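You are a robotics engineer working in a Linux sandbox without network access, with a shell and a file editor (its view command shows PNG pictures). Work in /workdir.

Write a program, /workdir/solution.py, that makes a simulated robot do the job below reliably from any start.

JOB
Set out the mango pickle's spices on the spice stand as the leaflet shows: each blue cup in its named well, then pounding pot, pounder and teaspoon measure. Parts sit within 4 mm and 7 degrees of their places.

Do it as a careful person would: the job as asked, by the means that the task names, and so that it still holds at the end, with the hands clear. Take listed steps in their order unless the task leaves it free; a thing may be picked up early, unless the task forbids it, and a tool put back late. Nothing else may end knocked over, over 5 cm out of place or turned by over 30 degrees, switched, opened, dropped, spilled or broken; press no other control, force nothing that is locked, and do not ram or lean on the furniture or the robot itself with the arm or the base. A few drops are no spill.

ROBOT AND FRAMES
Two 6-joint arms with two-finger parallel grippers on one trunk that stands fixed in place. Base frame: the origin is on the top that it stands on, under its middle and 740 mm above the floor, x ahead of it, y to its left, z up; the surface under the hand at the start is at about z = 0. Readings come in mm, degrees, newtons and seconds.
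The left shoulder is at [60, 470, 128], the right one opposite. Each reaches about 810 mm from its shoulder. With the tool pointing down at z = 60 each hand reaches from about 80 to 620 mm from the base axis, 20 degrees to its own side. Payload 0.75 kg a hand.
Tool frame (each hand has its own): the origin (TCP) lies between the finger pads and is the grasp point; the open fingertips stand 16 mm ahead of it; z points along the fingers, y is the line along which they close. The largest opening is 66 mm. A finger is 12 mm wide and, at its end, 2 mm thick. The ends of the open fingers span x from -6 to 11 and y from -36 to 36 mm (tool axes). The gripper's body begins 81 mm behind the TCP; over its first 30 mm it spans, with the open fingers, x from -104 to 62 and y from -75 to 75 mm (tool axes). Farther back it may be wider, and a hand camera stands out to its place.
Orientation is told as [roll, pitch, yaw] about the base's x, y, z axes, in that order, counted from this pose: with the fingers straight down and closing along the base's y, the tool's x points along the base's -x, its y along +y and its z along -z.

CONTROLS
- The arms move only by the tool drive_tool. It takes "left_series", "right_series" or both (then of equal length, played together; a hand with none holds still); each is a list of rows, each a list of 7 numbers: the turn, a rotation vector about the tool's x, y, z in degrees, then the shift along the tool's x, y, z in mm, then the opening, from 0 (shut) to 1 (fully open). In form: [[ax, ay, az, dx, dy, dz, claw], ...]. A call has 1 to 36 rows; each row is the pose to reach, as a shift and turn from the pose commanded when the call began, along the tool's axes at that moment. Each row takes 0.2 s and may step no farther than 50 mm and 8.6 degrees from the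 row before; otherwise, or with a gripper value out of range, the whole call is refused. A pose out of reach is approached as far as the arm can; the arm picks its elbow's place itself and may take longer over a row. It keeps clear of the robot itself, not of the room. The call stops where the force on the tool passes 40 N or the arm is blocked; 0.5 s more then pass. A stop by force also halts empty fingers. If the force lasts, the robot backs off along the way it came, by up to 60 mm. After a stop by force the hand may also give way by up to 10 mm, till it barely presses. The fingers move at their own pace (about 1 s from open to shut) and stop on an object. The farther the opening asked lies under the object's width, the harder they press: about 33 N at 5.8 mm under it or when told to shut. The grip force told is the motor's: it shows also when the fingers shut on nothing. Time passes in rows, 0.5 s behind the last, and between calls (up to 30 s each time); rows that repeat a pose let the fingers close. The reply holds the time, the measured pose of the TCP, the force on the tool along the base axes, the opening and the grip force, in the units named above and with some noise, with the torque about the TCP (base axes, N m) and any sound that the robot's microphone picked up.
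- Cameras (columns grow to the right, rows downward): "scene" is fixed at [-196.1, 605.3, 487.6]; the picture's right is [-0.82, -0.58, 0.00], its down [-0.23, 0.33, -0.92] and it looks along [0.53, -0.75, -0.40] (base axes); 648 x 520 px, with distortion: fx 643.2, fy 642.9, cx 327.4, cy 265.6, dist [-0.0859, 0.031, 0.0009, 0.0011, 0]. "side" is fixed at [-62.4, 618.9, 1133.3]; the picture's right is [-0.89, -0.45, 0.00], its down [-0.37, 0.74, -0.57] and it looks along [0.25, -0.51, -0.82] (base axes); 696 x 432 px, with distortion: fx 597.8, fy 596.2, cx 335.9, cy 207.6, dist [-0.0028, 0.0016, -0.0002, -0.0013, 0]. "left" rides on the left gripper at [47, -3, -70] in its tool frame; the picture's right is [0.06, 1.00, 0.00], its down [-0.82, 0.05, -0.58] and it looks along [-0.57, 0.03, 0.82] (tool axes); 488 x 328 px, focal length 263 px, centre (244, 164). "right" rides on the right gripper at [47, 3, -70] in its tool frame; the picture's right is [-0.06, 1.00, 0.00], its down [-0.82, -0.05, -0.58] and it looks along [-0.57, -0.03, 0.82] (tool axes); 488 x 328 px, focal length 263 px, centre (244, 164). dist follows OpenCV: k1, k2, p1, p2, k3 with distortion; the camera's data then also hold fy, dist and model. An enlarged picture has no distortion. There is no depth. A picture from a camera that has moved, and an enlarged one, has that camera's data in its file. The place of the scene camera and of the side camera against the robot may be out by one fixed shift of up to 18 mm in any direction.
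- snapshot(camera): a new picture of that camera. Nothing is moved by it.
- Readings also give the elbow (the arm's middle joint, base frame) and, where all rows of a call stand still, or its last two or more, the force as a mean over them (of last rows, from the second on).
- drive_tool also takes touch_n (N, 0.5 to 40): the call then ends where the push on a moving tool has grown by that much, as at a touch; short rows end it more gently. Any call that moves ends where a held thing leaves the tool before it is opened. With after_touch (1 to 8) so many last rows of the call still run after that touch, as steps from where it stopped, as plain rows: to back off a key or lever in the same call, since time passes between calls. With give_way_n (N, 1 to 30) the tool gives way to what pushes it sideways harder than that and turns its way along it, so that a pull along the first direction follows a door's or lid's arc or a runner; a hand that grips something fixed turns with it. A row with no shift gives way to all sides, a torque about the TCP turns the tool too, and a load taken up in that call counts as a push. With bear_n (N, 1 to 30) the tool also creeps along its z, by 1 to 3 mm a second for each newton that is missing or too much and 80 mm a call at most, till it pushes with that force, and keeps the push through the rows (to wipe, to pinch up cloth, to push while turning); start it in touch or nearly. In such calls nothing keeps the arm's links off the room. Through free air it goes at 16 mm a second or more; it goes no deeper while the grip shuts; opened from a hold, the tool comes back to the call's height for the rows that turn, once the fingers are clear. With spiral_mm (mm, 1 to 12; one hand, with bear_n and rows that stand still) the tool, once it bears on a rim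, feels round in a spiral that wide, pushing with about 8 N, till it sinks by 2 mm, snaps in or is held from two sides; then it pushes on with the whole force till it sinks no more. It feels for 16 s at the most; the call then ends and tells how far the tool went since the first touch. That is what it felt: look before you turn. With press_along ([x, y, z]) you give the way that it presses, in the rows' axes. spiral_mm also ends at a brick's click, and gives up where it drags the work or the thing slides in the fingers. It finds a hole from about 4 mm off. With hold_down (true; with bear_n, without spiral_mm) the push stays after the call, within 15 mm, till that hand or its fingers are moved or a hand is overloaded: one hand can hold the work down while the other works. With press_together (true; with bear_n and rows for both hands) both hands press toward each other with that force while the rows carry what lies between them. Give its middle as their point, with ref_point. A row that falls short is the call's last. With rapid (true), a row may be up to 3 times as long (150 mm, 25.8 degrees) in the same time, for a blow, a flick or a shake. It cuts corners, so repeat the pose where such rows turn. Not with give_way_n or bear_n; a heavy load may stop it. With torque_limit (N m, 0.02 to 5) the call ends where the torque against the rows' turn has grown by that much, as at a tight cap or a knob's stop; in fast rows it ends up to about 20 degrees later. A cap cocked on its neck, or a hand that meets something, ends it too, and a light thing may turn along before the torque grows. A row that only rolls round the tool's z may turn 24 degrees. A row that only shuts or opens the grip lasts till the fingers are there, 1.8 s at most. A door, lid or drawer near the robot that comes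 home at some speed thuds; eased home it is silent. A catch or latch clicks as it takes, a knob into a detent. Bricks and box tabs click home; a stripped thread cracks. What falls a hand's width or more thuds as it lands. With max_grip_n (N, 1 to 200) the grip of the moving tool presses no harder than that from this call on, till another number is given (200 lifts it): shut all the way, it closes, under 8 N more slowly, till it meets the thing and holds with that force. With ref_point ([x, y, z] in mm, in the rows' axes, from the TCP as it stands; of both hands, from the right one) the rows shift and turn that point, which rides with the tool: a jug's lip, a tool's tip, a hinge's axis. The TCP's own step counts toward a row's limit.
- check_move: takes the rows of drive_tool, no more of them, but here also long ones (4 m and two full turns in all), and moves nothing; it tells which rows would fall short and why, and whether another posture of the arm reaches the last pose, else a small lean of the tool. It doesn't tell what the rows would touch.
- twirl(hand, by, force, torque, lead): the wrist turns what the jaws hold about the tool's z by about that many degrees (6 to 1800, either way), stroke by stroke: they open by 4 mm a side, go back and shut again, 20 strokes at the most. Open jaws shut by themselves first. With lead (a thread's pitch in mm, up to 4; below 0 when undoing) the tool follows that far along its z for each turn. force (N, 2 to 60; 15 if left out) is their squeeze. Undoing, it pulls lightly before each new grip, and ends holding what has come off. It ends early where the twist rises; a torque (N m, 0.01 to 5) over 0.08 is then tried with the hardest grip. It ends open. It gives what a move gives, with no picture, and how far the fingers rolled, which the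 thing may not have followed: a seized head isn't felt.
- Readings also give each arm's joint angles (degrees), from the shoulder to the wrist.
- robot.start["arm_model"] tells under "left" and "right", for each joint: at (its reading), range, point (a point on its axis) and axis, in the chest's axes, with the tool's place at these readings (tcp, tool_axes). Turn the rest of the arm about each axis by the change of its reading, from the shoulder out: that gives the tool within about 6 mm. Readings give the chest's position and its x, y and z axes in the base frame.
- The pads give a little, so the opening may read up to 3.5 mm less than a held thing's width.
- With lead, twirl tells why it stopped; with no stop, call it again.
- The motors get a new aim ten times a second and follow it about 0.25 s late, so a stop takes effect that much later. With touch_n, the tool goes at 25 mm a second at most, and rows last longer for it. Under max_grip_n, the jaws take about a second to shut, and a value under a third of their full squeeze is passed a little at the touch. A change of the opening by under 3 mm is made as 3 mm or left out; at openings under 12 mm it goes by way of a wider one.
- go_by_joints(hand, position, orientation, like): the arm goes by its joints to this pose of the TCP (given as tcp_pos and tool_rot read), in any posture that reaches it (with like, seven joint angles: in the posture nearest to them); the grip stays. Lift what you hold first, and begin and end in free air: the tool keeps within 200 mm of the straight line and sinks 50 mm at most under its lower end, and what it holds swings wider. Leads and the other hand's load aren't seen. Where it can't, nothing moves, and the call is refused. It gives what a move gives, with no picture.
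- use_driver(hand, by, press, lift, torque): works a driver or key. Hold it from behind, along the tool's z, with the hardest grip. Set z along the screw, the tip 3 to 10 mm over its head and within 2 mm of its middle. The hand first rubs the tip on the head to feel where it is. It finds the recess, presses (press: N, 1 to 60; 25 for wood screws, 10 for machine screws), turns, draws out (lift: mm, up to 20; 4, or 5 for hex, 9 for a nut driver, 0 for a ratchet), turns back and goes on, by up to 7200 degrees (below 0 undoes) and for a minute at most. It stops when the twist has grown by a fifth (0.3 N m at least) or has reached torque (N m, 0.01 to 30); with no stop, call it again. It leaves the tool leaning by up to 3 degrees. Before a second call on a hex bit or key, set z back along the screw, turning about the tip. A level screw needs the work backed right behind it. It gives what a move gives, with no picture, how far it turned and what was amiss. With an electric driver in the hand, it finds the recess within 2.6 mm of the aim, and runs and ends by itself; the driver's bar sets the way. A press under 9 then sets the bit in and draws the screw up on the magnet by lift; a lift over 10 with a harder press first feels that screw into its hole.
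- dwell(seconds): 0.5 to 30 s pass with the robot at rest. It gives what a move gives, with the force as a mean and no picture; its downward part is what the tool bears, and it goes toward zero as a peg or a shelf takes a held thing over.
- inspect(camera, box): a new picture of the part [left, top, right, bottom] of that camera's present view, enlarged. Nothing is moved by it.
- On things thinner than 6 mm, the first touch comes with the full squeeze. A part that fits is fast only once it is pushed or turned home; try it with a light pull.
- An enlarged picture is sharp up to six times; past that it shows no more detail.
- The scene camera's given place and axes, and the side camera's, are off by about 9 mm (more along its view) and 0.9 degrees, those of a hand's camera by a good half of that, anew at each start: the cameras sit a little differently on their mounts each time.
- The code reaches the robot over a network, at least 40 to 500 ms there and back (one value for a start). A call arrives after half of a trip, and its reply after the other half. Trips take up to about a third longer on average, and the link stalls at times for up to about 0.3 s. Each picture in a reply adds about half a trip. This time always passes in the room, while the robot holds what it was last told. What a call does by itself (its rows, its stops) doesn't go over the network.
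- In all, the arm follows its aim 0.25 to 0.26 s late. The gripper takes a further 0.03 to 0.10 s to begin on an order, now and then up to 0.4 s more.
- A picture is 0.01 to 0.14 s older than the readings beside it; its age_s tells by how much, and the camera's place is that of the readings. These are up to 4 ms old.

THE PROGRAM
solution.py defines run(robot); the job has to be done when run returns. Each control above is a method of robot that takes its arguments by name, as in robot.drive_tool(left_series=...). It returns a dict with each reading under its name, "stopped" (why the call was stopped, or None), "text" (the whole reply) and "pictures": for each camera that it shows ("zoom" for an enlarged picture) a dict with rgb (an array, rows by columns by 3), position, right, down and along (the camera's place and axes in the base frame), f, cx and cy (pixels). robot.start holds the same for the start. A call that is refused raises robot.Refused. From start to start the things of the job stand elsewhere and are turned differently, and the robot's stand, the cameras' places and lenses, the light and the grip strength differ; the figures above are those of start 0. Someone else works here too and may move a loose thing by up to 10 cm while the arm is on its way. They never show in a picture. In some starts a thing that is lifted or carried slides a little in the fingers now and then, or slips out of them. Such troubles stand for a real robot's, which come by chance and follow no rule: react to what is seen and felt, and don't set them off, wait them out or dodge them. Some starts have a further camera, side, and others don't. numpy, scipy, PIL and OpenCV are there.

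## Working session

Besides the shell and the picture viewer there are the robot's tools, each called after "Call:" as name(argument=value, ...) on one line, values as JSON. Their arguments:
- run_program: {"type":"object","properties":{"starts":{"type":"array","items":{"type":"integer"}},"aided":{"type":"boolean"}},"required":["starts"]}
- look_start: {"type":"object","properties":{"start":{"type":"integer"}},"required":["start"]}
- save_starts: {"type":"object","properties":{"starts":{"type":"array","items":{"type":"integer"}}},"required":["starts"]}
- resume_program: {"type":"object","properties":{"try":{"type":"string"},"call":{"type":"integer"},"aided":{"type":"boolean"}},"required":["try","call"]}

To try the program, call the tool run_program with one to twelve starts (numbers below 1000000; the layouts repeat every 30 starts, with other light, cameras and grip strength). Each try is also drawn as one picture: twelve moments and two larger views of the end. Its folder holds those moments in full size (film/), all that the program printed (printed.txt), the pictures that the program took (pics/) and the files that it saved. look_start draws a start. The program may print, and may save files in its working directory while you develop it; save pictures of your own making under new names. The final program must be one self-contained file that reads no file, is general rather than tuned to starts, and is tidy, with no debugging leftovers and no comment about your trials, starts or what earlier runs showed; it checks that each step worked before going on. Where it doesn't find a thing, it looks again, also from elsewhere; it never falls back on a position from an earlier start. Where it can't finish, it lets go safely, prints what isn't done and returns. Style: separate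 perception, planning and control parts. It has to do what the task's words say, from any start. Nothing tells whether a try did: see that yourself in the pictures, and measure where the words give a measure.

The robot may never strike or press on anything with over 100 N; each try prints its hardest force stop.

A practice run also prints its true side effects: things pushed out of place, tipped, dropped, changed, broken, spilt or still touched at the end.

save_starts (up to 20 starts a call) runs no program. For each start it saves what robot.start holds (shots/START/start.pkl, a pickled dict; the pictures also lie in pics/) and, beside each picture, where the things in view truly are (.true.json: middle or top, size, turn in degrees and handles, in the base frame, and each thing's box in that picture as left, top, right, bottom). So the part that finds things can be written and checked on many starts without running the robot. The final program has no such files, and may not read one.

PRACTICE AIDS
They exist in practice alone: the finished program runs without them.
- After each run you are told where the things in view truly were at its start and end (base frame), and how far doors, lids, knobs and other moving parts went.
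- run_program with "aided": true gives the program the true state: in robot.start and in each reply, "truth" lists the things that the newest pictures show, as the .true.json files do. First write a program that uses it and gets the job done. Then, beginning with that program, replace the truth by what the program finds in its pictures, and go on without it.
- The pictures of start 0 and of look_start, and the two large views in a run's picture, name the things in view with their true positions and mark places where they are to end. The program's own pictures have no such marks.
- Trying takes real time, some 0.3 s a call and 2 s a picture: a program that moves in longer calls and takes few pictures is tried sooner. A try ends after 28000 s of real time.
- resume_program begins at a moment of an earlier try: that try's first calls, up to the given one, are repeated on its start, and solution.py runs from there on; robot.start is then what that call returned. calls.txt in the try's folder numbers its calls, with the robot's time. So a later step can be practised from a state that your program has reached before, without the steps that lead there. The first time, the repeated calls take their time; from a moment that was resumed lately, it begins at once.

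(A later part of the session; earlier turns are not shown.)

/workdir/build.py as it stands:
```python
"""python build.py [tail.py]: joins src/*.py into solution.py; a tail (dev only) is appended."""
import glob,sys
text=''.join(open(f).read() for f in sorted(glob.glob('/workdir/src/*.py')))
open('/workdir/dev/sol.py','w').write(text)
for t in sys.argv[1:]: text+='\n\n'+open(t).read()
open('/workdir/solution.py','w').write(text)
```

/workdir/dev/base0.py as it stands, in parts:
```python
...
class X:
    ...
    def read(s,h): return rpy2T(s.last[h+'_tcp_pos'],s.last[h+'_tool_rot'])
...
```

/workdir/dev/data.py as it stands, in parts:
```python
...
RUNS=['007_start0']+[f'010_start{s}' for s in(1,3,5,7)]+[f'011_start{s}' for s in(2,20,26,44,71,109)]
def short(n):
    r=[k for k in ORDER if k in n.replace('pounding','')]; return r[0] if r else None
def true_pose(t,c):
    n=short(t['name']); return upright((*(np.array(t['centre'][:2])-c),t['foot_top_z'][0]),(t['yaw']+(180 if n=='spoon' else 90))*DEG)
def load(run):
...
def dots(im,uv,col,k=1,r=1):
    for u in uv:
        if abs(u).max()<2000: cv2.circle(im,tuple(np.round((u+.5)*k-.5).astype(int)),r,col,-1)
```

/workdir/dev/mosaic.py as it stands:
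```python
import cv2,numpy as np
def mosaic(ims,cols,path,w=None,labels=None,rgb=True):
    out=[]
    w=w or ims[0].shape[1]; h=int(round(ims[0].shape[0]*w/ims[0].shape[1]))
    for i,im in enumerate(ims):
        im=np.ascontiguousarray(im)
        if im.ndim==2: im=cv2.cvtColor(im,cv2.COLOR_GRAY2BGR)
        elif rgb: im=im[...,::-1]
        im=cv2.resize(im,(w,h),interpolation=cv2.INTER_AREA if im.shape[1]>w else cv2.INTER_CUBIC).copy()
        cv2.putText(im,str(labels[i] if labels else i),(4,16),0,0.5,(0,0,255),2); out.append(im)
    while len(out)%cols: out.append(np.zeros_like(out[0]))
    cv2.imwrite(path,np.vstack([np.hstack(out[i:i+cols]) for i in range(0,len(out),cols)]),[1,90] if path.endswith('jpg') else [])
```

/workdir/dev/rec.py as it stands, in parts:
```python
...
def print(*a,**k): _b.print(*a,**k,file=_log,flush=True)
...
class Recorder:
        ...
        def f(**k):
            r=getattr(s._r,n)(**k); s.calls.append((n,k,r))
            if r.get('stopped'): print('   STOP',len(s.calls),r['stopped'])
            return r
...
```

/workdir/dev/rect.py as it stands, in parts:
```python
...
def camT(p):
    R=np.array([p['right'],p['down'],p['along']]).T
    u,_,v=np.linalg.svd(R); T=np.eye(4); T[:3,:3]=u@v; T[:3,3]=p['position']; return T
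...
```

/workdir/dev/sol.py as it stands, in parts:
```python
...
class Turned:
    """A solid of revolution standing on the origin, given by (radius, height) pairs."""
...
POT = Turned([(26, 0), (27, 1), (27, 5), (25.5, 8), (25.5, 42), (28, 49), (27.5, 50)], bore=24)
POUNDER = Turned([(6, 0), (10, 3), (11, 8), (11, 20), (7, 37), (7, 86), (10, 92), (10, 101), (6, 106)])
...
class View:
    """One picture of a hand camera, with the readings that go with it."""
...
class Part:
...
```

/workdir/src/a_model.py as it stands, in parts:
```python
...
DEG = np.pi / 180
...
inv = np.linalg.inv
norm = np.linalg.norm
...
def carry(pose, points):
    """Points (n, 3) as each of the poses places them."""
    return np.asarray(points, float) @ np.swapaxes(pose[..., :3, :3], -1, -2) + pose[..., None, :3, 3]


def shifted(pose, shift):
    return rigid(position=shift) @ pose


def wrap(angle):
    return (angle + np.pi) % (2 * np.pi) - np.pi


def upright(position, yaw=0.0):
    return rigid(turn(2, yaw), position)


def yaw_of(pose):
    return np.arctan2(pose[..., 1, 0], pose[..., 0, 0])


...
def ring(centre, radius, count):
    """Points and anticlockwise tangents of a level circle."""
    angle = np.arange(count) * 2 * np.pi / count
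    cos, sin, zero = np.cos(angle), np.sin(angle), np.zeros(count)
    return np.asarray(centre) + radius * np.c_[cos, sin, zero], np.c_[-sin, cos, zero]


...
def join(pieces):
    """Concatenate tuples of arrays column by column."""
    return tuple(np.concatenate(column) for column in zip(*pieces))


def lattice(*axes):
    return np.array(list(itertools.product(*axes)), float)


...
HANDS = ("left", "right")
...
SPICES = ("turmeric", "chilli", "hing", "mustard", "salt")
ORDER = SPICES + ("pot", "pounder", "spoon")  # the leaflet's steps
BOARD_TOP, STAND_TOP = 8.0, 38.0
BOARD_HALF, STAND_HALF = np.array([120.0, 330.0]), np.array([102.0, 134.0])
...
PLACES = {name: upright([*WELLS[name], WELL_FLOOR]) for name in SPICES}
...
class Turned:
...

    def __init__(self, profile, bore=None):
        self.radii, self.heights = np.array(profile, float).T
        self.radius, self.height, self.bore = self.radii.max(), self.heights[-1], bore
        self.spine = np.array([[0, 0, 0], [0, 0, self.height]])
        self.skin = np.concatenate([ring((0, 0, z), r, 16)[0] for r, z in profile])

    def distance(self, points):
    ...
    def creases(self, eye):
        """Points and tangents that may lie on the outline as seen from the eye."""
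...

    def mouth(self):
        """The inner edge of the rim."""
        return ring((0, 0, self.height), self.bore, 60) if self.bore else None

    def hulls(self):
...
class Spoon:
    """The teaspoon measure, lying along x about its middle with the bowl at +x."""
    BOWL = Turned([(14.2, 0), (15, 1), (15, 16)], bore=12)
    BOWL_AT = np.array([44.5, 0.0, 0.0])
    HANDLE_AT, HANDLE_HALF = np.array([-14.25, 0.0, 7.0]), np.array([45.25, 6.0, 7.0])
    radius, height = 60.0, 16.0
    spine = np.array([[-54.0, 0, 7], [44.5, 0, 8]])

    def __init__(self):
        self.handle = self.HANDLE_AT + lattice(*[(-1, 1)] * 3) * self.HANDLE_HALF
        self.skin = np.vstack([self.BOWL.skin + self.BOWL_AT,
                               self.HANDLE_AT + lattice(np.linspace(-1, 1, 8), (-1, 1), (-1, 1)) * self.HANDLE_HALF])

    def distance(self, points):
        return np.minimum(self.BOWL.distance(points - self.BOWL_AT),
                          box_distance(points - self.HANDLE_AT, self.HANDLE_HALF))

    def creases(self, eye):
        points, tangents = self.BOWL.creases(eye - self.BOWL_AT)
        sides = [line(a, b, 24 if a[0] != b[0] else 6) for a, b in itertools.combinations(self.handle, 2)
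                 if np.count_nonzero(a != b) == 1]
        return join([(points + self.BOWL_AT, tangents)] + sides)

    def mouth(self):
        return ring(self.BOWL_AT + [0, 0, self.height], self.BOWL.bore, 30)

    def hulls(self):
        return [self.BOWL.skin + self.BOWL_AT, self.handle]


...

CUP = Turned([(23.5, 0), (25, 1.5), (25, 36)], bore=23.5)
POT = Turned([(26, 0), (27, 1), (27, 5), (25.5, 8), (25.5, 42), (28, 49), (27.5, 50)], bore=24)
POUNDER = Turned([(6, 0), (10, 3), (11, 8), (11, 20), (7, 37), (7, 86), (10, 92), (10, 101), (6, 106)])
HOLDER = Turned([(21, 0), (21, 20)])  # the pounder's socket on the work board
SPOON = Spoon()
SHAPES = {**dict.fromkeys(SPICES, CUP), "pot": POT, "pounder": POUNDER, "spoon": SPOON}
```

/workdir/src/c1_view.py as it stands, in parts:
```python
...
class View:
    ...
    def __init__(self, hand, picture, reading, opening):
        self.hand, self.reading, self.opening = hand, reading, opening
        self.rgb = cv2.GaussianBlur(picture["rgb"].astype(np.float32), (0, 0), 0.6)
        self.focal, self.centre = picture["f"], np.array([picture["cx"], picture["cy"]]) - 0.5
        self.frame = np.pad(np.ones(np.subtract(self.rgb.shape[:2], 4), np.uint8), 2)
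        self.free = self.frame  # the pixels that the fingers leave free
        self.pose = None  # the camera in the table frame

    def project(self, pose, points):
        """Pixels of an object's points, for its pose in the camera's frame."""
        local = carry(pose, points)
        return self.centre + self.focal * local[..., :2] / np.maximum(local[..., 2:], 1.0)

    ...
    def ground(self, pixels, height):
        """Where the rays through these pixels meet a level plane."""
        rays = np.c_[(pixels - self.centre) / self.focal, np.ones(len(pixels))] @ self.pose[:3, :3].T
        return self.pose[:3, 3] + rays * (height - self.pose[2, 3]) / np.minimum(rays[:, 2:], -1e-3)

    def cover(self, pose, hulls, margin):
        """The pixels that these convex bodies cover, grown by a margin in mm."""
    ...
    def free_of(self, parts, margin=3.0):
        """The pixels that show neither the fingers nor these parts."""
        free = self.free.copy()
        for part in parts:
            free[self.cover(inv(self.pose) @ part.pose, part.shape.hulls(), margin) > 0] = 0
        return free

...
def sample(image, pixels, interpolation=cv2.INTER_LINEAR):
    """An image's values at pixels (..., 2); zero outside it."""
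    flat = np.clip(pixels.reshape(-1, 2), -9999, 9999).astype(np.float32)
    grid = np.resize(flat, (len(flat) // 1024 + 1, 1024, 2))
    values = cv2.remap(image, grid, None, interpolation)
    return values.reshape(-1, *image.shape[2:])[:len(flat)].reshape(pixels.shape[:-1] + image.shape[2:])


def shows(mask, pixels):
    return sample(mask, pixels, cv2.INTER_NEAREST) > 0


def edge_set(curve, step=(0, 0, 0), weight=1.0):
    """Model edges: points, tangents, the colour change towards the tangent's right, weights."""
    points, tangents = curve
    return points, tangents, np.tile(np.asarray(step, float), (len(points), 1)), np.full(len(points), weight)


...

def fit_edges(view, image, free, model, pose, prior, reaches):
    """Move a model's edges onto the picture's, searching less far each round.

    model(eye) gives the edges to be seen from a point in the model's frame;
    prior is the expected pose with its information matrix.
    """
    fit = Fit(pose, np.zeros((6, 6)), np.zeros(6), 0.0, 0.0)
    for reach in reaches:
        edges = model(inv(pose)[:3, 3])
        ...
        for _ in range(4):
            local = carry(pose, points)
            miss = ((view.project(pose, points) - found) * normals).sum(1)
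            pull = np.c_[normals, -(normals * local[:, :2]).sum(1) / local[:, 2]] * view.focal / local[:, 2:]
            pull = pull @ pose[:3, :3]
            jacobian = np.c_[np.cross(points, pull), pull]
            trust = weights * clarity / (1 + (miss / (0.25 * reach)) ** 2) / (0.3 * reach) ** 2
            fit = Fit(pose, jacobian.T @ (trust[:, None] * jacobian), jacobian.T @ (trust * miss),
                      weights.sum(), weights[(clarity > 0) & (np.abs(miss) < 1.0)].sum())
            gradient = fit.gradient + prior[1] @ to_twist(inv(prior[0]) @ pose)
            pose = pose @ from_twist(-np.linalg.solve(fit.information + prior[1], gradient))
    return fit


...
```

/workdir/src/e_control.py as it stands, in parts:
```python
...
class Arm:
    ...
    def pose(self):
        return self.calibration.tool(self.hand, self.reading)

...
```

View /workdir/view/a.png

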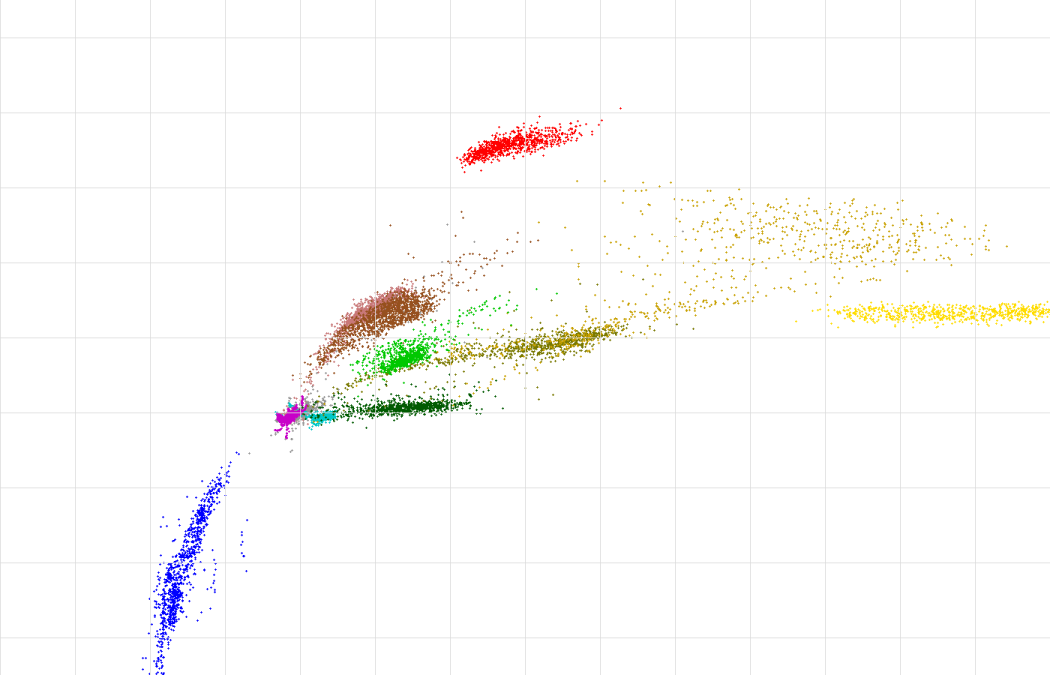

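```bash
cd /workdir/src; cat > c2_parts.py <<'E'


# ---- The parts -----------------------------------------------------------------------

SPICE_TINT = dict(zip(SPICES, np.array([[0.33, 2.2], [0.89, 0.7], [-0.01, 0.08], [0.02, 0.35], [-0.01, -0.04]])))
BOARD_PROBES = lattice(np.arange(-112, 113, 8), np.r_[-322:-150:8, 154:323:8], (BOARD_TOP,))


def board_colours(view):
    """Unclipped colours of the white work board, scaled to a brightness of one."""
    pixels = view.pixels(BOARD_PROBES)
    colours = sample(view.rgb, pixels)[shows(view.free, pixels)]
    low, high = colours.min(1), colours.max(1)
    colours = colours[(high < 245) & (low > 90) & (low > 0.7 * high)]
    return colours / colours.mean(1, keepdims=True)


def ramp(value, low, high):
    return np.clip((value - low) / (high - low), 0, 1).astype(np.float32)


def tint_view(view, white):
    """Give the view its white-balanced log colour ratios, and from them a map of each material."""
    view.tint = -np.diff(np.log(view.rgb / white + 8), axis=2).astype(np.float32)
    red, yellow = view.tint[..., 0], view.tint[..., 1]
    warm = ramp(red, 0.03, 0.11) * ramp(view.rgb[..., 0], 15, 35)
    view.materials = {"blue": ramp(-red - yellow, 0.15, 0.55) * ramp(view.rgb[..., 2], 30, 60),
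                      "brass": ramp(yellow - red, 0.14, 0.36) * warm,
                      "pale wood": ramp(yellow - 1.2 * red, -0.01, 0.1) * warm}


def outline(shape, eye):
    """Points and tangents of a shape's outline from the eye, with the outside to their right."""
    points, tangents = shape.creases(eye)
    sight = (eye - points) / norm(eye - points, axis=1, keepdims=True)
    right = np.cross(tangents, sight)
    size = norm(right, axis=1, keepdims=True)
    rays = points[:, None] + np.r_[-100:-12:4, -12:12:1, 12:100:4][:, None] * sight[:, None]
    inside = [shape.distance(rays + side * 0.25 * (right / (size + 1e-9))[:, None]).min(1) < 0 for side in (-1, 1)]
    keep = (inside[0] != inside[1]) & (size[:, 0] > 0.1)
    return points[keep], (tangents * np.where(inside[0], 1, -1)[:, None])[keep]


def near_lip(shape, eye):
    """The inner edge of the rim on the eye's side, with the opening to its right."""
    points, tangents = shape.mouth()
    near = (np.cross(tangents, [0, 0, 1]) * (eye - points)).sum(1) > -6
    return points[near], -tangents[near]


def fit_part(view, free, shape, pose, prior, reach):
    """Fit a part's outline: first to its material's map, then finely to the colours."""
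    blue = shape.material == "blue"

    def edges(eye, step):
        pieces = [edge_set(outline(shape, eye), step)]
        return join(pieces + [edge_set(near_lip(shape, eye), step, 0.5)] if blue else pieces)

    material = cv2.GaussianBlur(view.materials[shape.material], (0, 0), 0.8)
    reaches = [r for r in (16, 11, 7) if r < reach] + [4, 3]
    rough = fit_edges(view, np.dstack([100 + 80 * material] * 3), free, lambda eye: edges(eye, (-1, -1, -1)),
                      pose, prior, [reach] + reaches, 2.0)
    fine = fit_edges(view, view.rgb, free, lambda eye: edges(eye, (1, 0, -1) if blue else (0, 0, 0)),
                     rough.pose, prior, (2.5, 2))
    fine.matched = fine.seen * min(rough.support, 1.2 * fine.support)
    return fine


def spread_information(tilt, yaw, level, height):
    """Information matrix for these standard deviations, in degrees and mm."""
    return np.diag(1 / np.array([tilt * DEG, tilt * DEG, yaw * DEG, level, level, height]) ** 2)


def support_height(spots):
    """The height of what a part stands on at these spots (n, 2)."""
    height = np.where((np.abs(spots) < BOARD_HALF + 10).all(-1), BOARD_TOP, 0)
    height = np.where((np.abs(spots) < STAND_HALF).all(-1), STAND_TOP, height)
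    for name in ORDER[:-1]:
        height = np.where(norm(spots - PLACES[name][:2, 3], axis=-1) < 7, PLACES[name][2, 3], height)
    return height


def likely_poses(view, free, shape, count):
    """Upright poses at which the shape's probes fall on its material, the best first."""
    material = cv2.dilate(view.materials[shape.material] * free, np.ones((3, 3)))
    middle = shape.height / 2 + BOARD_TOP
    scale = view.focal / (view.pose[2, 3] - middle)
    stride = int(np.clip(2 * scale, 2, 6))
    near = cv2.distanceTransform((material < 0.7).astype(np.uint8), cv2.DIST_L2, 3) < shape.hollow * scale + 2
    seeds = np.argwhere(near[::stride, ::stride])[:, ::-1] * float(stride)
    spots = view.ground(seeds, middle)[:, :2]
    for _ in range(2):
        spots = view.ground(seeds, support_height(spots)[:, None] + shape.height / 2)[:, :2]
    spots = spots[(spots[:, 0] < 175) & (norm(spots - view.pose[:2, 3], axis=1) < 1.6 * view.pose[2, 3])]
    if not len(spots):
        return []
    yaws = np.arange(0, 360, 5 if shape is SPOON else 360) * DEG
    poses = upright(np.c_[spots, support_height(spots)][:, None], yaws).reshape(-1, 4, 4)
    evidence = np.where(free > 0, material - 0.5, 0).astype(np.float32)
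    points, weights = shape.probes
    scores = sample(evidence, view.project(inv(view.pose) @ poses, points)) @ weights / np.abs(weights).sum()
    best = []
    while len(best) < count and scores.max() > 0.2:
        best.append(poses[scores.argmax()])
        scores[norm(poses[:, :2, 3] - best[-1][:2, 3], axis=1) < 20] = 0
    return best


def fit_standing(view, free, shape, guess):
    """The pose of a part that stands near the guess, if enough of its outline is made out."""
    start = inv(view.pose) @ guess
    prior = start, spread_information(0.5, 8 if shape is SPOON else 0.01, 6, 3)
    fit = fit_part(view, free, shape, start, prior, np.clip(5 * view.focal / start[2, 3], 5, 12))
    whole = len(outline(shape, inv(start)[:3, 3])[0])
    fit.whole = whole
    return fit, (view.pose @ fit.pose if fit.support > 0.6 and fit.matched > 0.45 * whole else None)


def spice_tint(view, free, pose):
    """The median tint of what is in the cup at this pose, or None if too little of it shows."""
    cup = inv(view.pose) @ pose
    mouth = cv2.erode(view.cover(cup, [ring((0, 0, CUP.height), 21, 24)[0]], 0), np.ones((3, 3)))
    heap = view.cover(cup, [ring((0, 0, 26), 16, 24)[0]], 0) & mouth & free
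    tints = view.tint[(heap > 0) & (view.rgb.max(2) < 247)]
    return np.median(tints, 0) if len(tints) >= 25 else None


def name_spice(tint):
    return min(SPICES, key=lambda name: norm(tint - SPICE_TINT[name]))


class Label:
    """The evidence for where round a cup its label sits, by direction in the table frame."""
    BEARINGS = np.arange(360) * DEG
    ARC, HEIGHTS = 92 * DEG, np.linspace(20, 28, 5)

    def __init__(self):
        self.evidence = np.zeros(360)

    def add(self, view, free, pose):
        normals = np.c_[np.cos(self.BEARINGS), np.sin(self.BEARINGS), np.zeros(360)]
        local = CUP.radius * normals[:, None] + self.HEIGHTS[:, None] * [0, 0, 1]
        points = carry(pose @ upright((0, 0, 0), -yaw_of(pose)), local)
        pixels, sight = view.pixels(points), view.pose[:3, 3] - points[:, 2]
        distance = norm(sight, axis=1)
        detail = (normals * sight).sum(1) / distance * view.focal / distance  # pixels per mm of wall
        bare = sample(view.materials["blue"], pixels).mean(1)
        self.evidence += np.clip(detail - 0.25, 0, None) ** 2 * shows(free, pixels).all(1) * (1 - 2 * bare)

    def estimate(self):
        """The label's likeliest bearing, and how far off that may be."""
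        within = np.abs(wrap(self.BEARINGS[:, None] - self.BEARINGS)) <= self.ARC / 2
        score = within @ self.evidence
        good = score > score.max() - 0.5
        middle = np.argmax(within @ good + good)
        offsets = wrap(self.BEARINGS[good] - self.BEARINGS[middle])
        return wrap(self.BEARINGS[middle] + np.median(offsets[np.abs(offsets) < np.pi / 2])), np.ptp(offsets) / 2
E
python - <<'E'
s=open('c1_view.py').read()
s=s.replace("def fit_edges(view, image, free, model, pose, prior, reaches):","def fit_edges(view, image, free, model, pose, prior, reaches, tolerance=1.0):").replace("(np.abs(miss) < 1.0)","(np.abs(miss) < tolerance)")
s=s.replace("        self.pose = None  # the camera in the table frame\n","        self.pose = None  # the camera in the table frame\n        self.tint = self.materials = None\n")
open('c1_view.py','w').write(s)
s=open('a_model.py').read()
s=s.replace('''    def __init__(self, profile, bore=None):
        self.radii, self.heights = np.array(profile, float).T
        self.radius, self.height, self.bore = self.radii.max(), self.heights[-1], bore
        self.spine = np.array([[0, 0, 0], [0, 0, self.height]])
        self.skin = np.concatenate([ring((0, 0, z), r, 16)[0] for r, z in profile])
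''','''    def __init__(self, profile, material=None, bore=0.0):
        self.radii, self.heights = np.array(profile, float).T
        self.radius, self.height = self.radii.max(), self.heights[-1]
        self.material, self.hollow = material, bore
        self.skin = np.concatenate([ring((0, 0, z), r, 16)[0] for r, z in profile])
        # points that show the part's material (weight above zero) or its contents (below zero)
        if bore:
            points = np.vstack([ring((0, 0, self.height), bore + 0.5, 24)[0], ring((0, 0, self.height - 3), 10, 6)[0]])
            self.probes = points, np.repeat([1.0, -1.0], [24, 6])
        else:
            heights = np.linspace(0.25, 0.95, 4) * self.height
            points = np.vstack([ring((0, 0, z), np.interp(z, self.heights, self.radii) - 1, 10)[0] for z in heights])
            self.probes = points, np.ones(len(points))
''').replace('''        return ring((0, 0, self.height), self.bore, 60) if self.bore else None''','''        return ring((0, 0, self.height), self.hollow, 60)''')
s=s.replace('''(15, 16)], bore=12)''','''(15, 16)])''').replace('''    radius, height = 60.0, 16.0
    spine = np.array([[-54.0, 0, 7], [44.5, 0, 8]])
''','''    radius, height, material, hollow = 60.0, 16.0, "pale wood", 0.0
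''').replace('''    def mouth(self):
        return ring(self.BOWL_AT + [0, 0, self.height], self.BOWL.bore, 30)

''','').replace('''* self.HANDLE_HALF])

    def distance(self, points):
        return np.minimum(self.BOWL''','''* self.HANDLE_HALF])
        points = np.vstack([lattice(np.linspace(-56, 22, 5), (-4, 4), (12,)), ring(self.BOWL_AT + [0, 0, 15], 13, 8)[0],
                            lattice((-50, -10), (-17, 17), (7,))])
        self.probes = points, np.repeat([1.0, -1.0], [18, 4])

    def distance(self, points):
        return np.minimum(self.BOWL''')
s=s.replace("(25, 36)], bore=23.5)",'(25, 36)], "blue", bore=23.5)').replace("(27.5, 50)], bore=24)",'(27.5, 50)], "brass")').replace("(6, 106)])",'(6, 106)], "brass")')
open('a_model.py','w').write(s)
E
cd ..; python build.py; cd dev; cat >> data.py <<'E'
def load_tinted(run):
    V=load(run)
    for h in HANDS:
        w=np.median(np.vstack([board_colours(v) for v in V if v.hand==h]),0)
        for v in V:
            if v.hand==h: tint_view(v,w)
    return V
E
cat > t5.py <<'E'
from data import *
ims=[];lab=[];R={}
for run in RUNS:
    for v in load_tinted(run):
        if v.tag not in v.truth: continue
        P={n:Part(n,SHAPES[n],p) for n,p in v.truth.items()}; p=P[v.tag]
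        others=[q for q in P.values() if q is not p]+[Part('h',HOLDER,P['pounder'].pose)]
        free=v.free_of(others,2); t=time.time(); f,pose=fit_standing(v,free,p.shape,p.pose); t=time.time()-t
        k='cup' if v.tag in SPICES else v.tag; e=(v.pose@f.pose)[:3,3]-p.pose[:3,3]
        R.setdefault(k,[]).append([*e,f.support,f.matched/f.whole,t,wrap(yaw_of(v.pose@f.pose)-yaw_of(p.pose))/DEG])
        if pose is None: print('miss',run,v.tag,e,f.support,f.matched/f.whole)
        if sum(l.startswith(k) for l in lab)<4 and np.random.rand()<.3:
            pts=outline(p.shape,inv(f.pose)[:3,3])[0]; uv=v.project(f.pose,pts); c=(uv.min(0)+uv.max(0))/2; r=np.ptp(uv,axis=0).max()*.6; K=200/r
            im=cv2.warpAffine(v.raw,np.array([[K,0,200-K*c[0]],[0,K,200-K*c[1]]]),(400,400),flags=cv2.INTER_CUBIC); dots(im,(uv-c)*K+200,(255,0,255)); ims.append(im); lab.append(f'{k} {f.support:.2f}')
for k,r in R.items(): print(k,len(r),'mean',np.mean(r,0),'sd',np.std(r,0),'min',np.min(r,0)[3:5])
o=np.argsort(lab); mosaic([ims[i] for i in o],4,'../view/a.jpg',400,[lab[i] for i in o])
E
python t5.py
```

```text
miss 007_start0 pounder [ 1.5  -2.18 -7.17] 0.53125 0.16724537037037038
miss 007_start0 pounder [ 2.5   0.82 -3.68] 0.6575342465753424 0.3197598048414336
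miss 010_start1 pounder [-0.17 -0.77 -2.92] 0.5517241379310345 0.14814814814814814
miss 010_start1 pounder [ 3.34  0.73 -5.33] 0.7466666666666667 0.36560919540229886
miss 010_start3 pounder [ 1.85 -0.62 -6.48] 0.8857142857142857 0.28703703703703703
miss 010_start3 pounder [ 0.33  0.43 -1.48] 0.5714285714285714 0.09126984126984126
miss 010_start5 pounder [ 2.48  0.83 -5.98] 0.7142857142857143 0.24932614555256066
miss 010_start5 pounder [ 2.89  1.43 -4.35] 0.7792207792207793 0.3842732609855898
miss 010_start7 pounder [ 1.51  2.33 -6.93] 0.9117647058823528 0.3096559378468368
miss 010_start7 pounder [ 3.49  1.51 -6.39] 0.7183098591549296 0.3418164157357941
miss 011_start2 pounder [ 1.31  1.94 -6.72] 0.9117647058823528 0.3096559378468368
miss 011_start2 pounder [ 2.59  0.87 -5.4 ] 0.7397260273972602 0.35710911667453943
miss 011_start20 pounder [ 2.11 -1.9  -6.07] 0.7142857142857143 0.2403204272363151
miss 011_start20 pounder [2.75 0.41 0.  ] 0.5454545454545454 0.04081632653061224
miss 011_start26 hing [-0.35  0.01 -1.14] 0.988235294117647 0.4276018099547511
miss 011_start26 pounder [ 1.31  0.48 -4.06] 0.6153846153846155 0.16103522645578722
miss 011_start26 pounder [ 0.39  0.37 -1.17] 0.6842105263157895 0.10453216374269006
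miss 011_start44 pounder [-0.01 -0.17 -0.68] 0.5454545454545454 0.11320754716981132
miss 011_start44 pounder [0. 0. 0.] 0.0 0.0
miss 011_start71 pounder [-1.78 -1.11 -6.79] 0.8 0.27169811320754716
miss 011_start71 pounder [ 3.73  0.95 -5.33] 0.7922077922077922 0.3906778153353496
miss 011_start109 pounder [ 2.55 -0.41 -6.65] 0.5 0.16666666666666666
miss 011_start109 pounder [ 2.92 -0.81 -4.69] 0.6103896103896104 0.29888042991491265
cup 110 mean [ 0.06 -0.13 -2.89  0.96  1.05  0.02  0.  ] sd [0.87 0.95 0.82 0.04 0.1  0.   0.  ] min [0.84 0.43]
pot 22 mean [ 0.02 -0.64 -1.11  0.92  0.89  0.04  0.  ] sd [0.59 0.61 0.72 0.09 0.12 0.01 0.  ] min [0.68 0.67]
spoon 22 mean [ 0.21  0.43 -2.53  0.94  0.85  0.05 -0.14] sd [1.1  1.62 1.01 0.05 0.08 0.01 0.19] min [0.84 0.67]
pounder 22 mean [ 1.71  0.23 -4.47  0.66  0.23  0.03  0.  ] sd [1.39 1.13 2.34 0.19 0.11 0.   0.  ] min [0. 0.]
```

View /workdir/view/a.jpg

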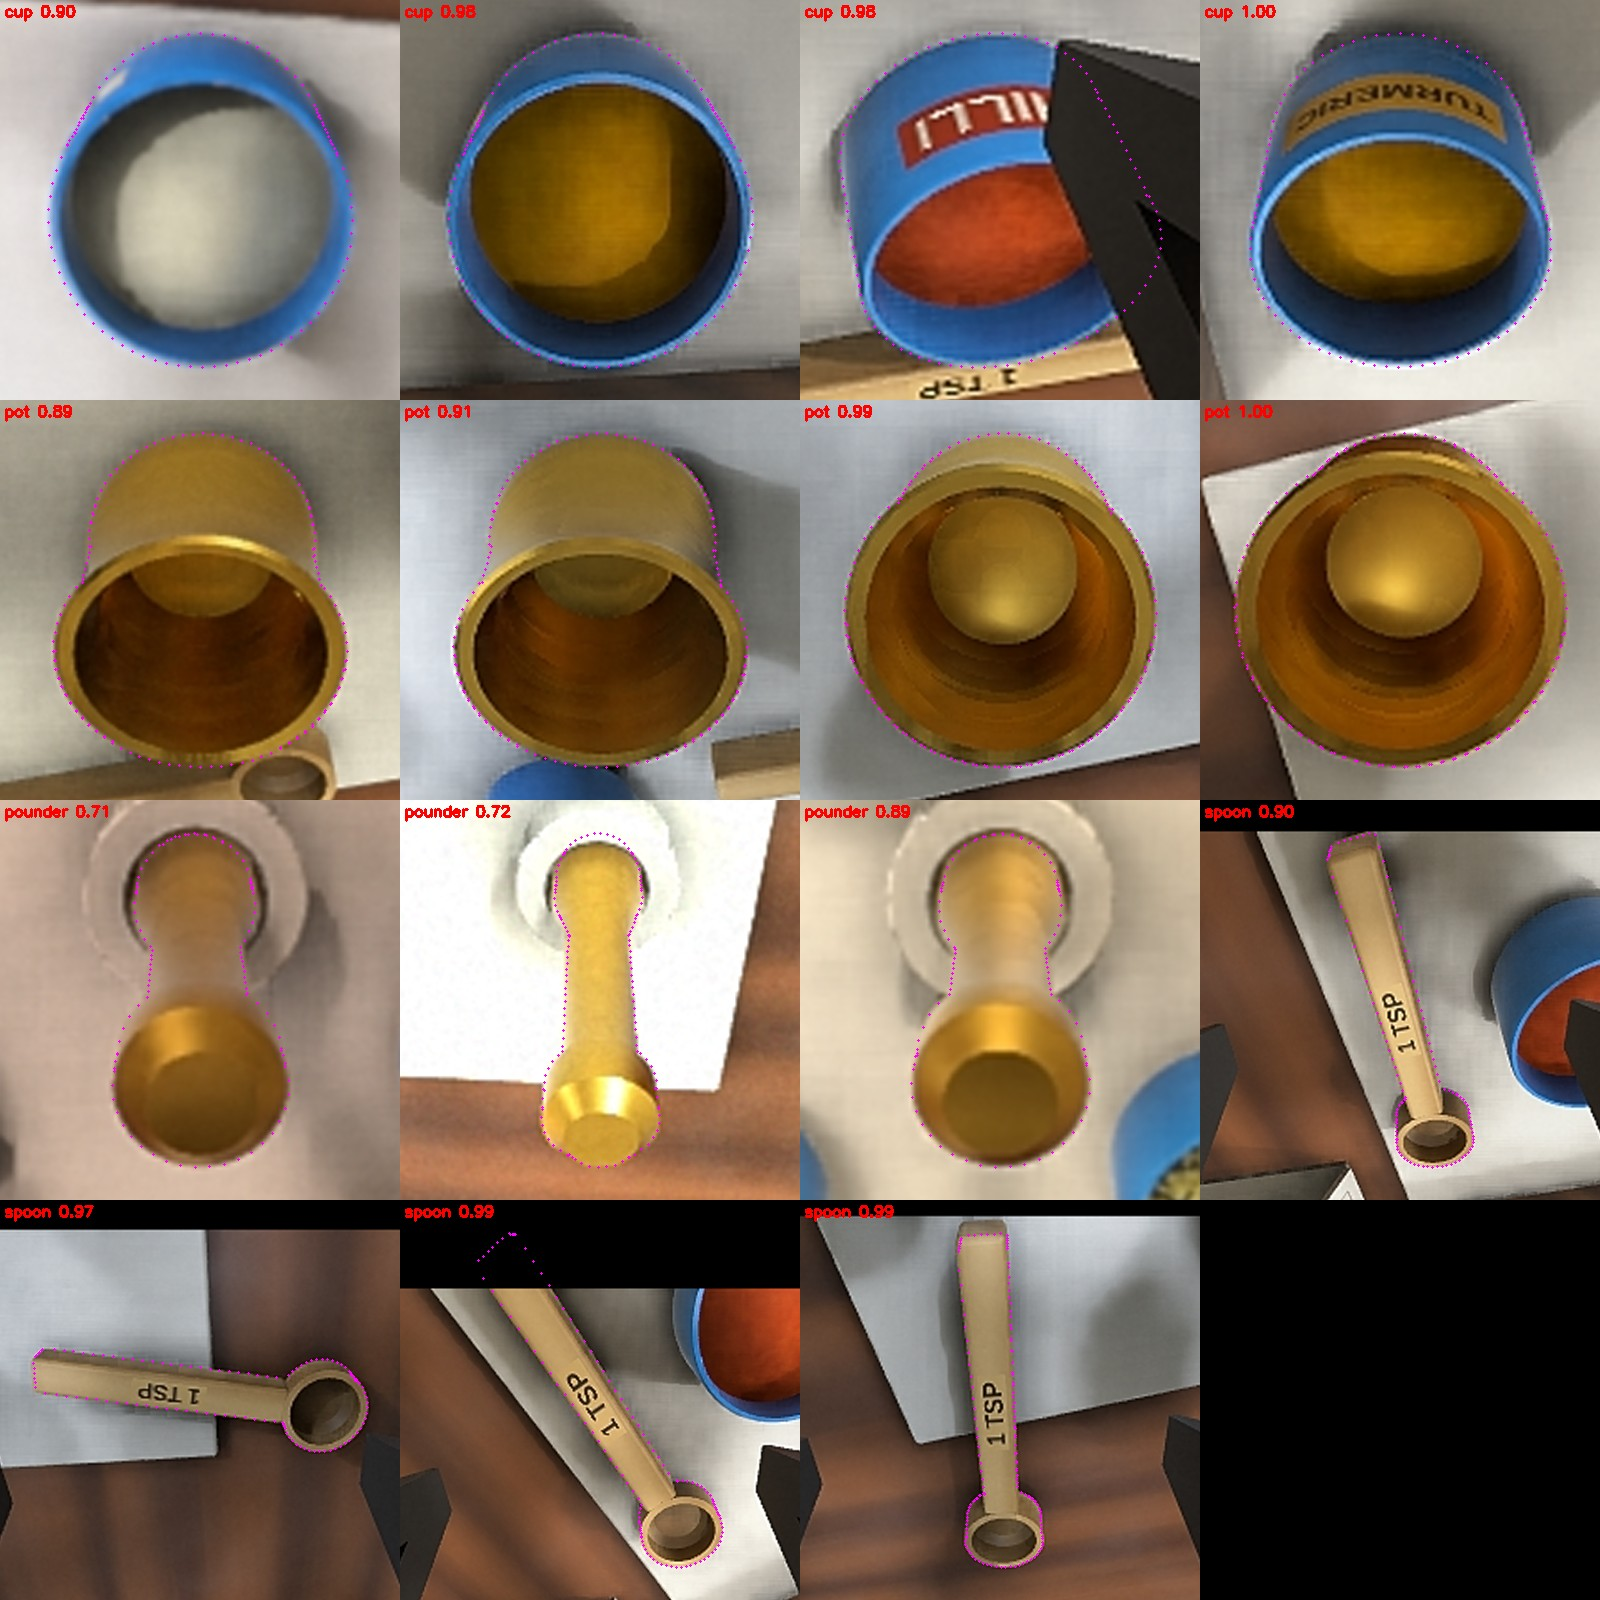

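```bash
cd /workdir/dev; cat > t6.py <<'E'
from data import *
import sol
ALL=[v for run in RUNS for v in load_tinted(run) if v.tag in v.truth]
def stats(kind,shape,show=True,n=40):
    R=[]
    for v in [v for v in ALL if ('cup' if v.tag in SPICES else v.tag)==kind][:n]:
        P={n:Part(n,SHAPES[n],p) for n,p in v.truth.items()}; p=P[v.tag]
        free=v.free_of([q for q in P.values() if q is not p],2); f,pose=fit_standing(v,free,shape,p.pose)
        T=v.pose@f.pose; e=T[:3,3]-p.pose[:3,3]; d=p.pose[:3,3]-v.pose[:3,3]; u=d[:2]/norm(d[:2])
        R.append([e[:2]@u,e[2],norm(d[:2])/-d[2],f.support,(T[:2,2]@u)/DEG])
    R=np.array(R); lo=R[:,2]<.45
    print(kind,'steep',R[lo].mean(0),R[lo].std(0),'\n   slant',R[~lo].mean(0),R[~lo].std(0))
if __name__=='__main__':
    for k,s in(('cup',CUP),('pot',POT),('pounder',POUNDER),('spoon',SPOON)): stats(k,s)
    for top,bot,bore in((24.5,24.5,23),(25,24.5,23.5),(24.6,25,23.2)): stats('cup',Turned([(bot-1.5,0),(bot,1.5),(top,36)],'blue',bore))
E
python t6.py
```

```text
cup steep [ 0.09 -2.62  0.28  0.94 -0.09] [0.73 0.83 0.06 0.05 0.25] 
   slant [ 0.69 -2.53  0.63  0.98 -0.03] [0.61 0.9  0.06 0.02 0.28]
pot steep [ 0.31 -0.98  0.27  0.99 -0.14] [0.66 0.61 0.07 0.01 0.24] 
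   slant [ 0.34 -1.28  0.59  0.83 -0.04] [0.57 0.83 0.03 0.08 0.22]
pounder steep [ 0.67 -4.06  0.23  0.47  0.71] [0.31 3.43 0.01 0.04 0.13] 
   slant [ 3.71 -3.15  0.47  0.7  -0.47] [0.98 2.73 0.01 0.05 0.24]
spoon steep [ 1.09 -2.1   0.3   0.97 -0.28] [0.67 1.1  0.01 0.04 0.12] 
   slant [ 1.68 -2.97  0.66  0.9   0.08] [1.39 0.66 0.02 0.04 0.42]
cup steep [-0.8   0.07  0.28  0.94 -0.18] [0.71 1.06 0.06 0.05 0.25] 
   slant [-0.93 -0.34  0.63  0.98 -0.25] [0.53 0.93 0.06 0.02 0.28]
cup steep [-0.37 -2.25  0.28  0.94  0.42] [0.68 0.94 0.06 0.05 0.3 ] 
   slant [-0.24 -1.79  0.63  0.97  0.45] [0.68 0.89 0.06 0.03 0.27]
cup steep [-0.25 -0.83  0.28  0.94 -0.47] [0.74 0.9  0.06 0.05 0.29] 
   slant [ 0.14 -1.39  0.63  0.98 -0.47] [0.56 0.92 0.06 0.02 0.3 ]
```

```bash
cd /workdir/dev; cat > t7.py <<'E'
from data import *
from rect import camT
D=pickle.load(open('../runs/006_start23/log.pkl','rb')); L=D['log']; tr={short(t['name']):t for t in D['start']['truth']}
ims=[]
def go(i,n,shape,k=1.5):
    p=L[i]['pic']; v=View('x',p,None,0); v.pose=camT(p); tint_view(v,np.ones(3)); T=inv(v.pose)@true_pose(tr[n],np.zeros(2))
    m=v.materials[shape.material]; ys,xs=np.nonzero(cv2.erode((m>.8).astype(np.uint8),np.ones((5,5),np.uint8)))
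    best=None
    for dx in range(-24,25,4):
      for dy in range(-24,25,4):
        S=shifted(T,(dx,dy,0)); sc=sample(m,v.project(S,shape.skin*[.8,.8,1])).mean()
        if best is None or sc>best[0]: best=(sc,S)
    T=best[1]; f=fit_part(v,v.frame,shape,T,(T,spread_information(1.5,3,8,8)),20)
    im=cv2.resize(p['rgb'],None,fx=k,fy=k,interpolation=cv2.INTER_CUBIC); pts=outline(shape,inv(f.pose)[:3,3])[0]; dots(im,v.project(f.pose,pts),(255,0,255),k)
    print(n,f.support,norm(f.pose[:3,3]),norm(T[:3,3])); return im
if __name__=='__main__':
    a=go(0,'pounder',POUNDER,2)[:,330:830]; b=go(1,'pot',POT,2)[:,220:900]; c=cv2.resize(go(12,'spoon',SPOON,2),None,fx=.8,fy=.8); d=cv2.resize(L[14]['pic']['rgb'],None,fx=1.6,fy=1.6)
    H=a.shape[0]; r=np.vstack([c,d]); r=cv2.resize(r,(r.shape[1],H))
    cv2.imwrite('../view/a.jpg',np.hstack([a,b,r])[...,::-1])
E
python t7.py
```

```text
pounder 0.47333333333333333 716.934709340878 723.4906734281359
pot 0.18666666666666668 1159.0366744356095 1157.9609882412904
spoon 0.8780487804878049 202.1090638012063 207.00897641578027
```

View /workdir/view/a.jpg

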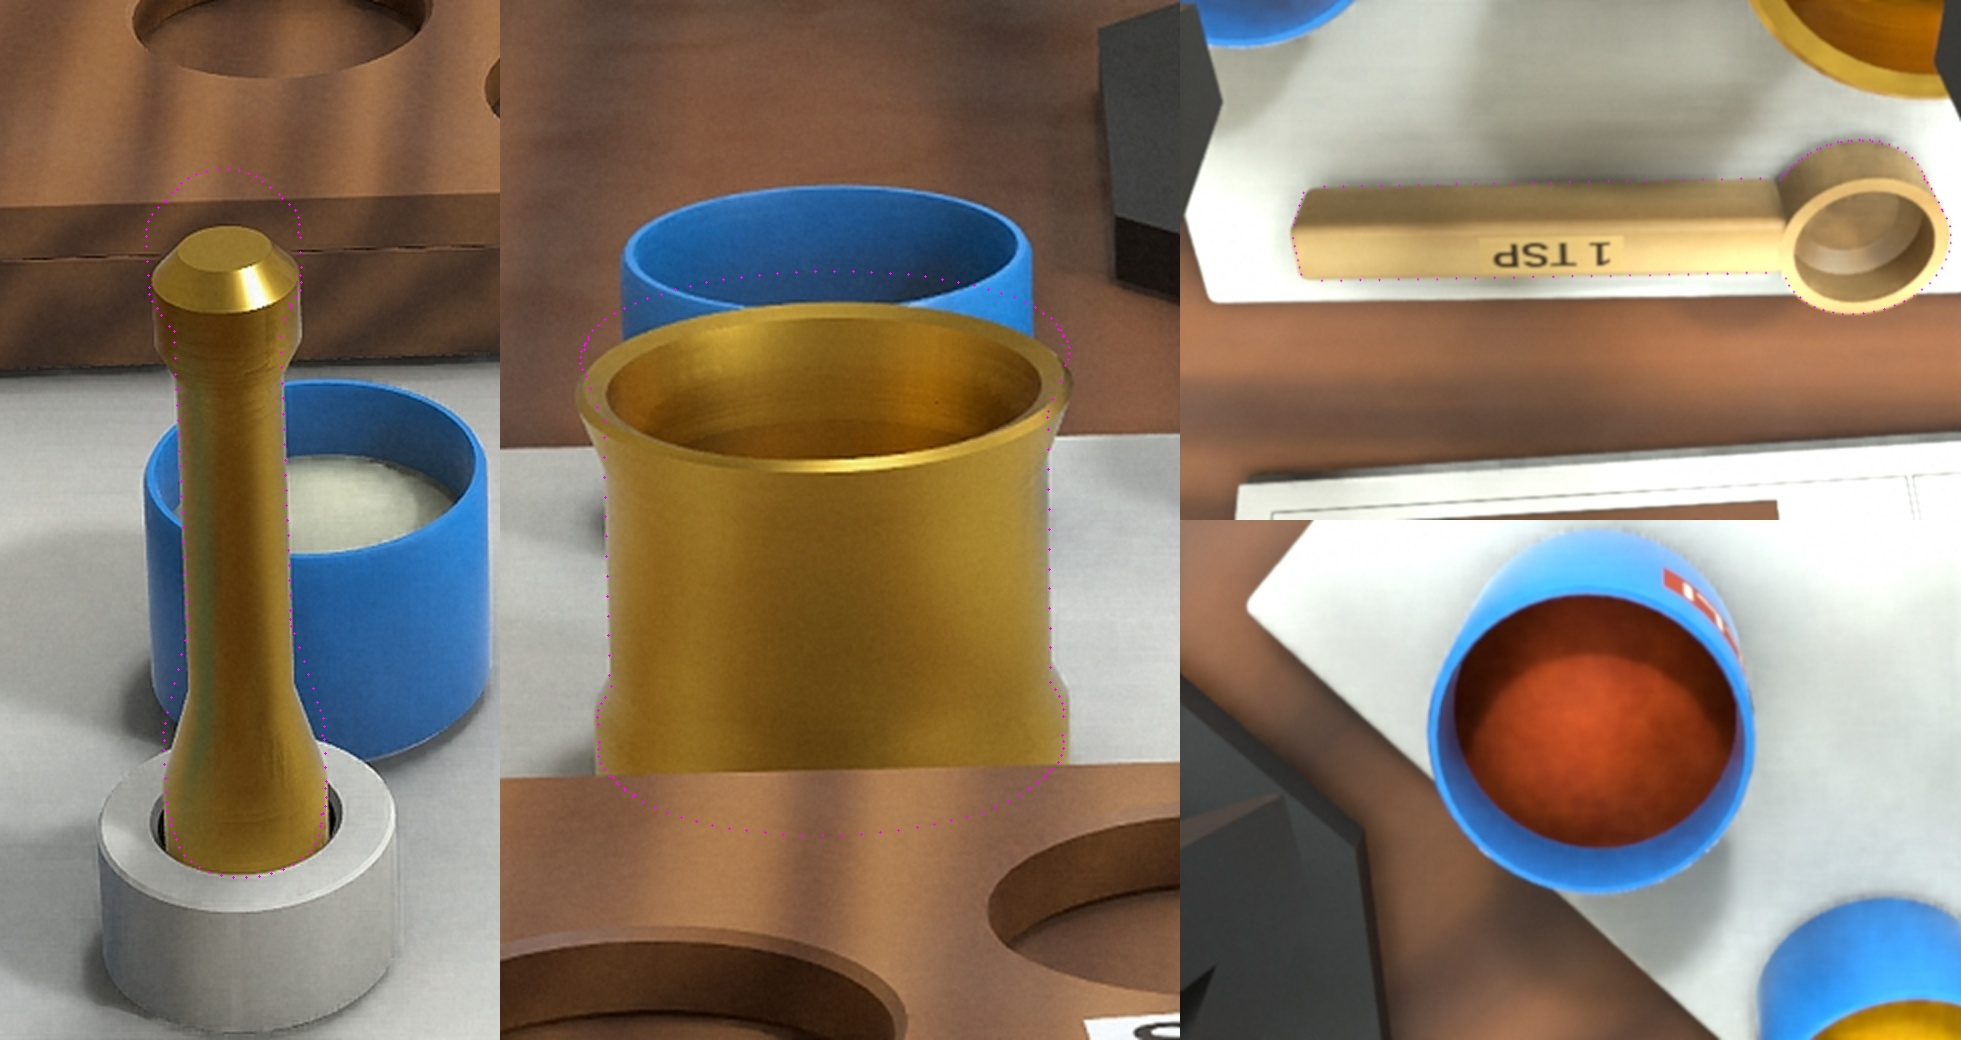

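```bash
cd /workdir; python - <<'E'
import re
s=open('src/a_model.py').read()
a=s.index("CUP = Turned("); b=s.index("SPOON = Spoon()")
s=s[:a]+'''CUP = Turned([(23.4, 0), (24.85, 1.5), (24.85, 35.8)], "blue", bore=23.2)
POT = Turned([(26, 0), (27, 1), (27, 12.5), (25.2, 17), (25.2, 40), (27.9, 48.8), (27.2, 50)], "brass")
POUNDER = Turned([(7, 0), (11, 4), (11, 23), (7, 39.5), (6.9, 87), (9.5, 93), (9.5, 101.8), (5.8, 106)], "brass")
HOLDER = Turned([(20, 0), (20, 20)])  # the pounder's socket on the work board
'''+s[b:]
s=s.replace("np.array([45.25, 6.0, 7.0])","np.array([45.25, 5.8, 6.8])")
open('src/a_model.py','w').write(s)
E
python build.py; cd dev; cat > t8.py <<'E'
from t6 import *
for k,s in(('cup',CUP),('pot',POT),('pounder',POUNDER),('spoon',SPOON)): stats(k,s)
acc=[];E=[];T={}
for v in ALL:
    if v.tag not in SPICES: continue
    P={n:Part(n,SHAPES[n],p) for n,p in v.truth.items()}; p=P[v.tag]
    free=v.free_of([q for q in P.values() if q is not p],2); f,pose=fit_standing(v,free,CUP,p.pose)
    if pose is None: continue
    t=spice_tint(v,free,pose); T.setdefault(v.tag,[]).append(t if t is not None else [np.nan]*2)
    L=Label(); L.add(v,free,pose); b,d=L.estimate(); e=wrap(b-yaw_of(p.pose)-np.pi)/DEG
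    eye=v.pose[:3,3]-pose[:3,3]; rel=wrap(np.arctan2(eye[1],eye[0])-yaw_of(p.pose)-np.pi)/DEG; sl=norm(eye[:2])/eye[2]
    E.append([e,d/DEG,rel,sl,SPICES.index(v.tag)])
    if abs(rel)<25 and sl>.5:
        A,Z=np.meshgrid(np.arange(-70,70,.25)*DEG+np.pi,np.arange(40,0,-.2)); W=np.stack([25*np.cos(A),25*np.sin(A),Z],-1)
        q=upright(pose[:3,3],yaw_of(p.pose)); acc.append(sample(v.materials['blue'],v.pixels(carry(q,W.reshape(-1,3)))).reshape(A.shape))
M=np.mean(acc,0); print(len(acc)); r=M[:,200:360].mean(1); z=np.arange(40,0,-.2); print('z',z[(r<.5)&(z<34)&(z>8)][[0,-1]]); c=M[60:95].mean(0); a=np.arange(-70,70,.25); print('arc',a[(c<.5)&(abs(a)<60)][[0,-1]])
E=np.array(E); g=E[:,1]<4; print('sure',g.sum(),'err mean/sd/max',E[g,0].mean(),E[g,0].std(),abs(E[g,0]).max()); print(E[g&(abs(E[:,0])>2.5)]); print('unsure outside',E[~g&(abs(E[:,0])>E[:,1]+3)])
for k,t in T.items(): t=np.array(t); print(k,np.isnan(t[:,0]).sum(),np.nanmin(t,0),np.nanmedian(t,0),np.nanmax(t,0))
E
python t8.py
```

```text
cup steep [-0.19 -1.53  0.28  0.95 -0.26] [0.71 0.91 0.06 0.04 0.26] 
   slant [ 0.11 -1.58  0.63  0.98 -0.23] [0.57 0.89 0.06 0.02 0.28]
pot steep [ 0.28 -0.38  0.27  0.99 -0.24] [0.68 0.63 0.07 0.02 0.28] 
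   slant [ 0.17 -0.77  0.59  0.84 -0.11] [0.57 0.85 0.03 0.09 0.25]
pounder steep [ 0.58 -1.11  0.23  0.44 -0.3 ] [0.25 1.68 0.01 0.05 0.29] 
   slant [ 0.96 -0.33  0.47  0.64 -0.61] [2.11 2.38 0.01 0.08 0.66]
spoon steep [ 0.85 -1.55  0.3   0.97  0.07] [0.59 0.98 0.01 0.04 0.13] 
   slant [ 1.09 -2.5   0.66  0.88  0.07] [1.23 0.91 0.02 0.06 0.43]
47
z [29.6 17.4]
arc [-47.5  47. ]
sure 8 err mean/sd/max 0.7499999999999947 1.1989578808281762 2.0000000000000027
[]
unsure outside []
turmeric 0 [0.32 1.93] [0.33 2.2 ] [0.35 2.48]
chilli 0 [0.87 0.64] [0.89 0.72] [0.92 0.76]
hing 0 [-0.05  0.03] [-0.01  0.09] [-0.    0.11]
mustard 0 [-0.01  0.3 ] [0.01 0.35] [0.04 0.43]
salt 1 [-0.03 -0.07] [-0.02 -0.04] [-0.02 -0.03]
```

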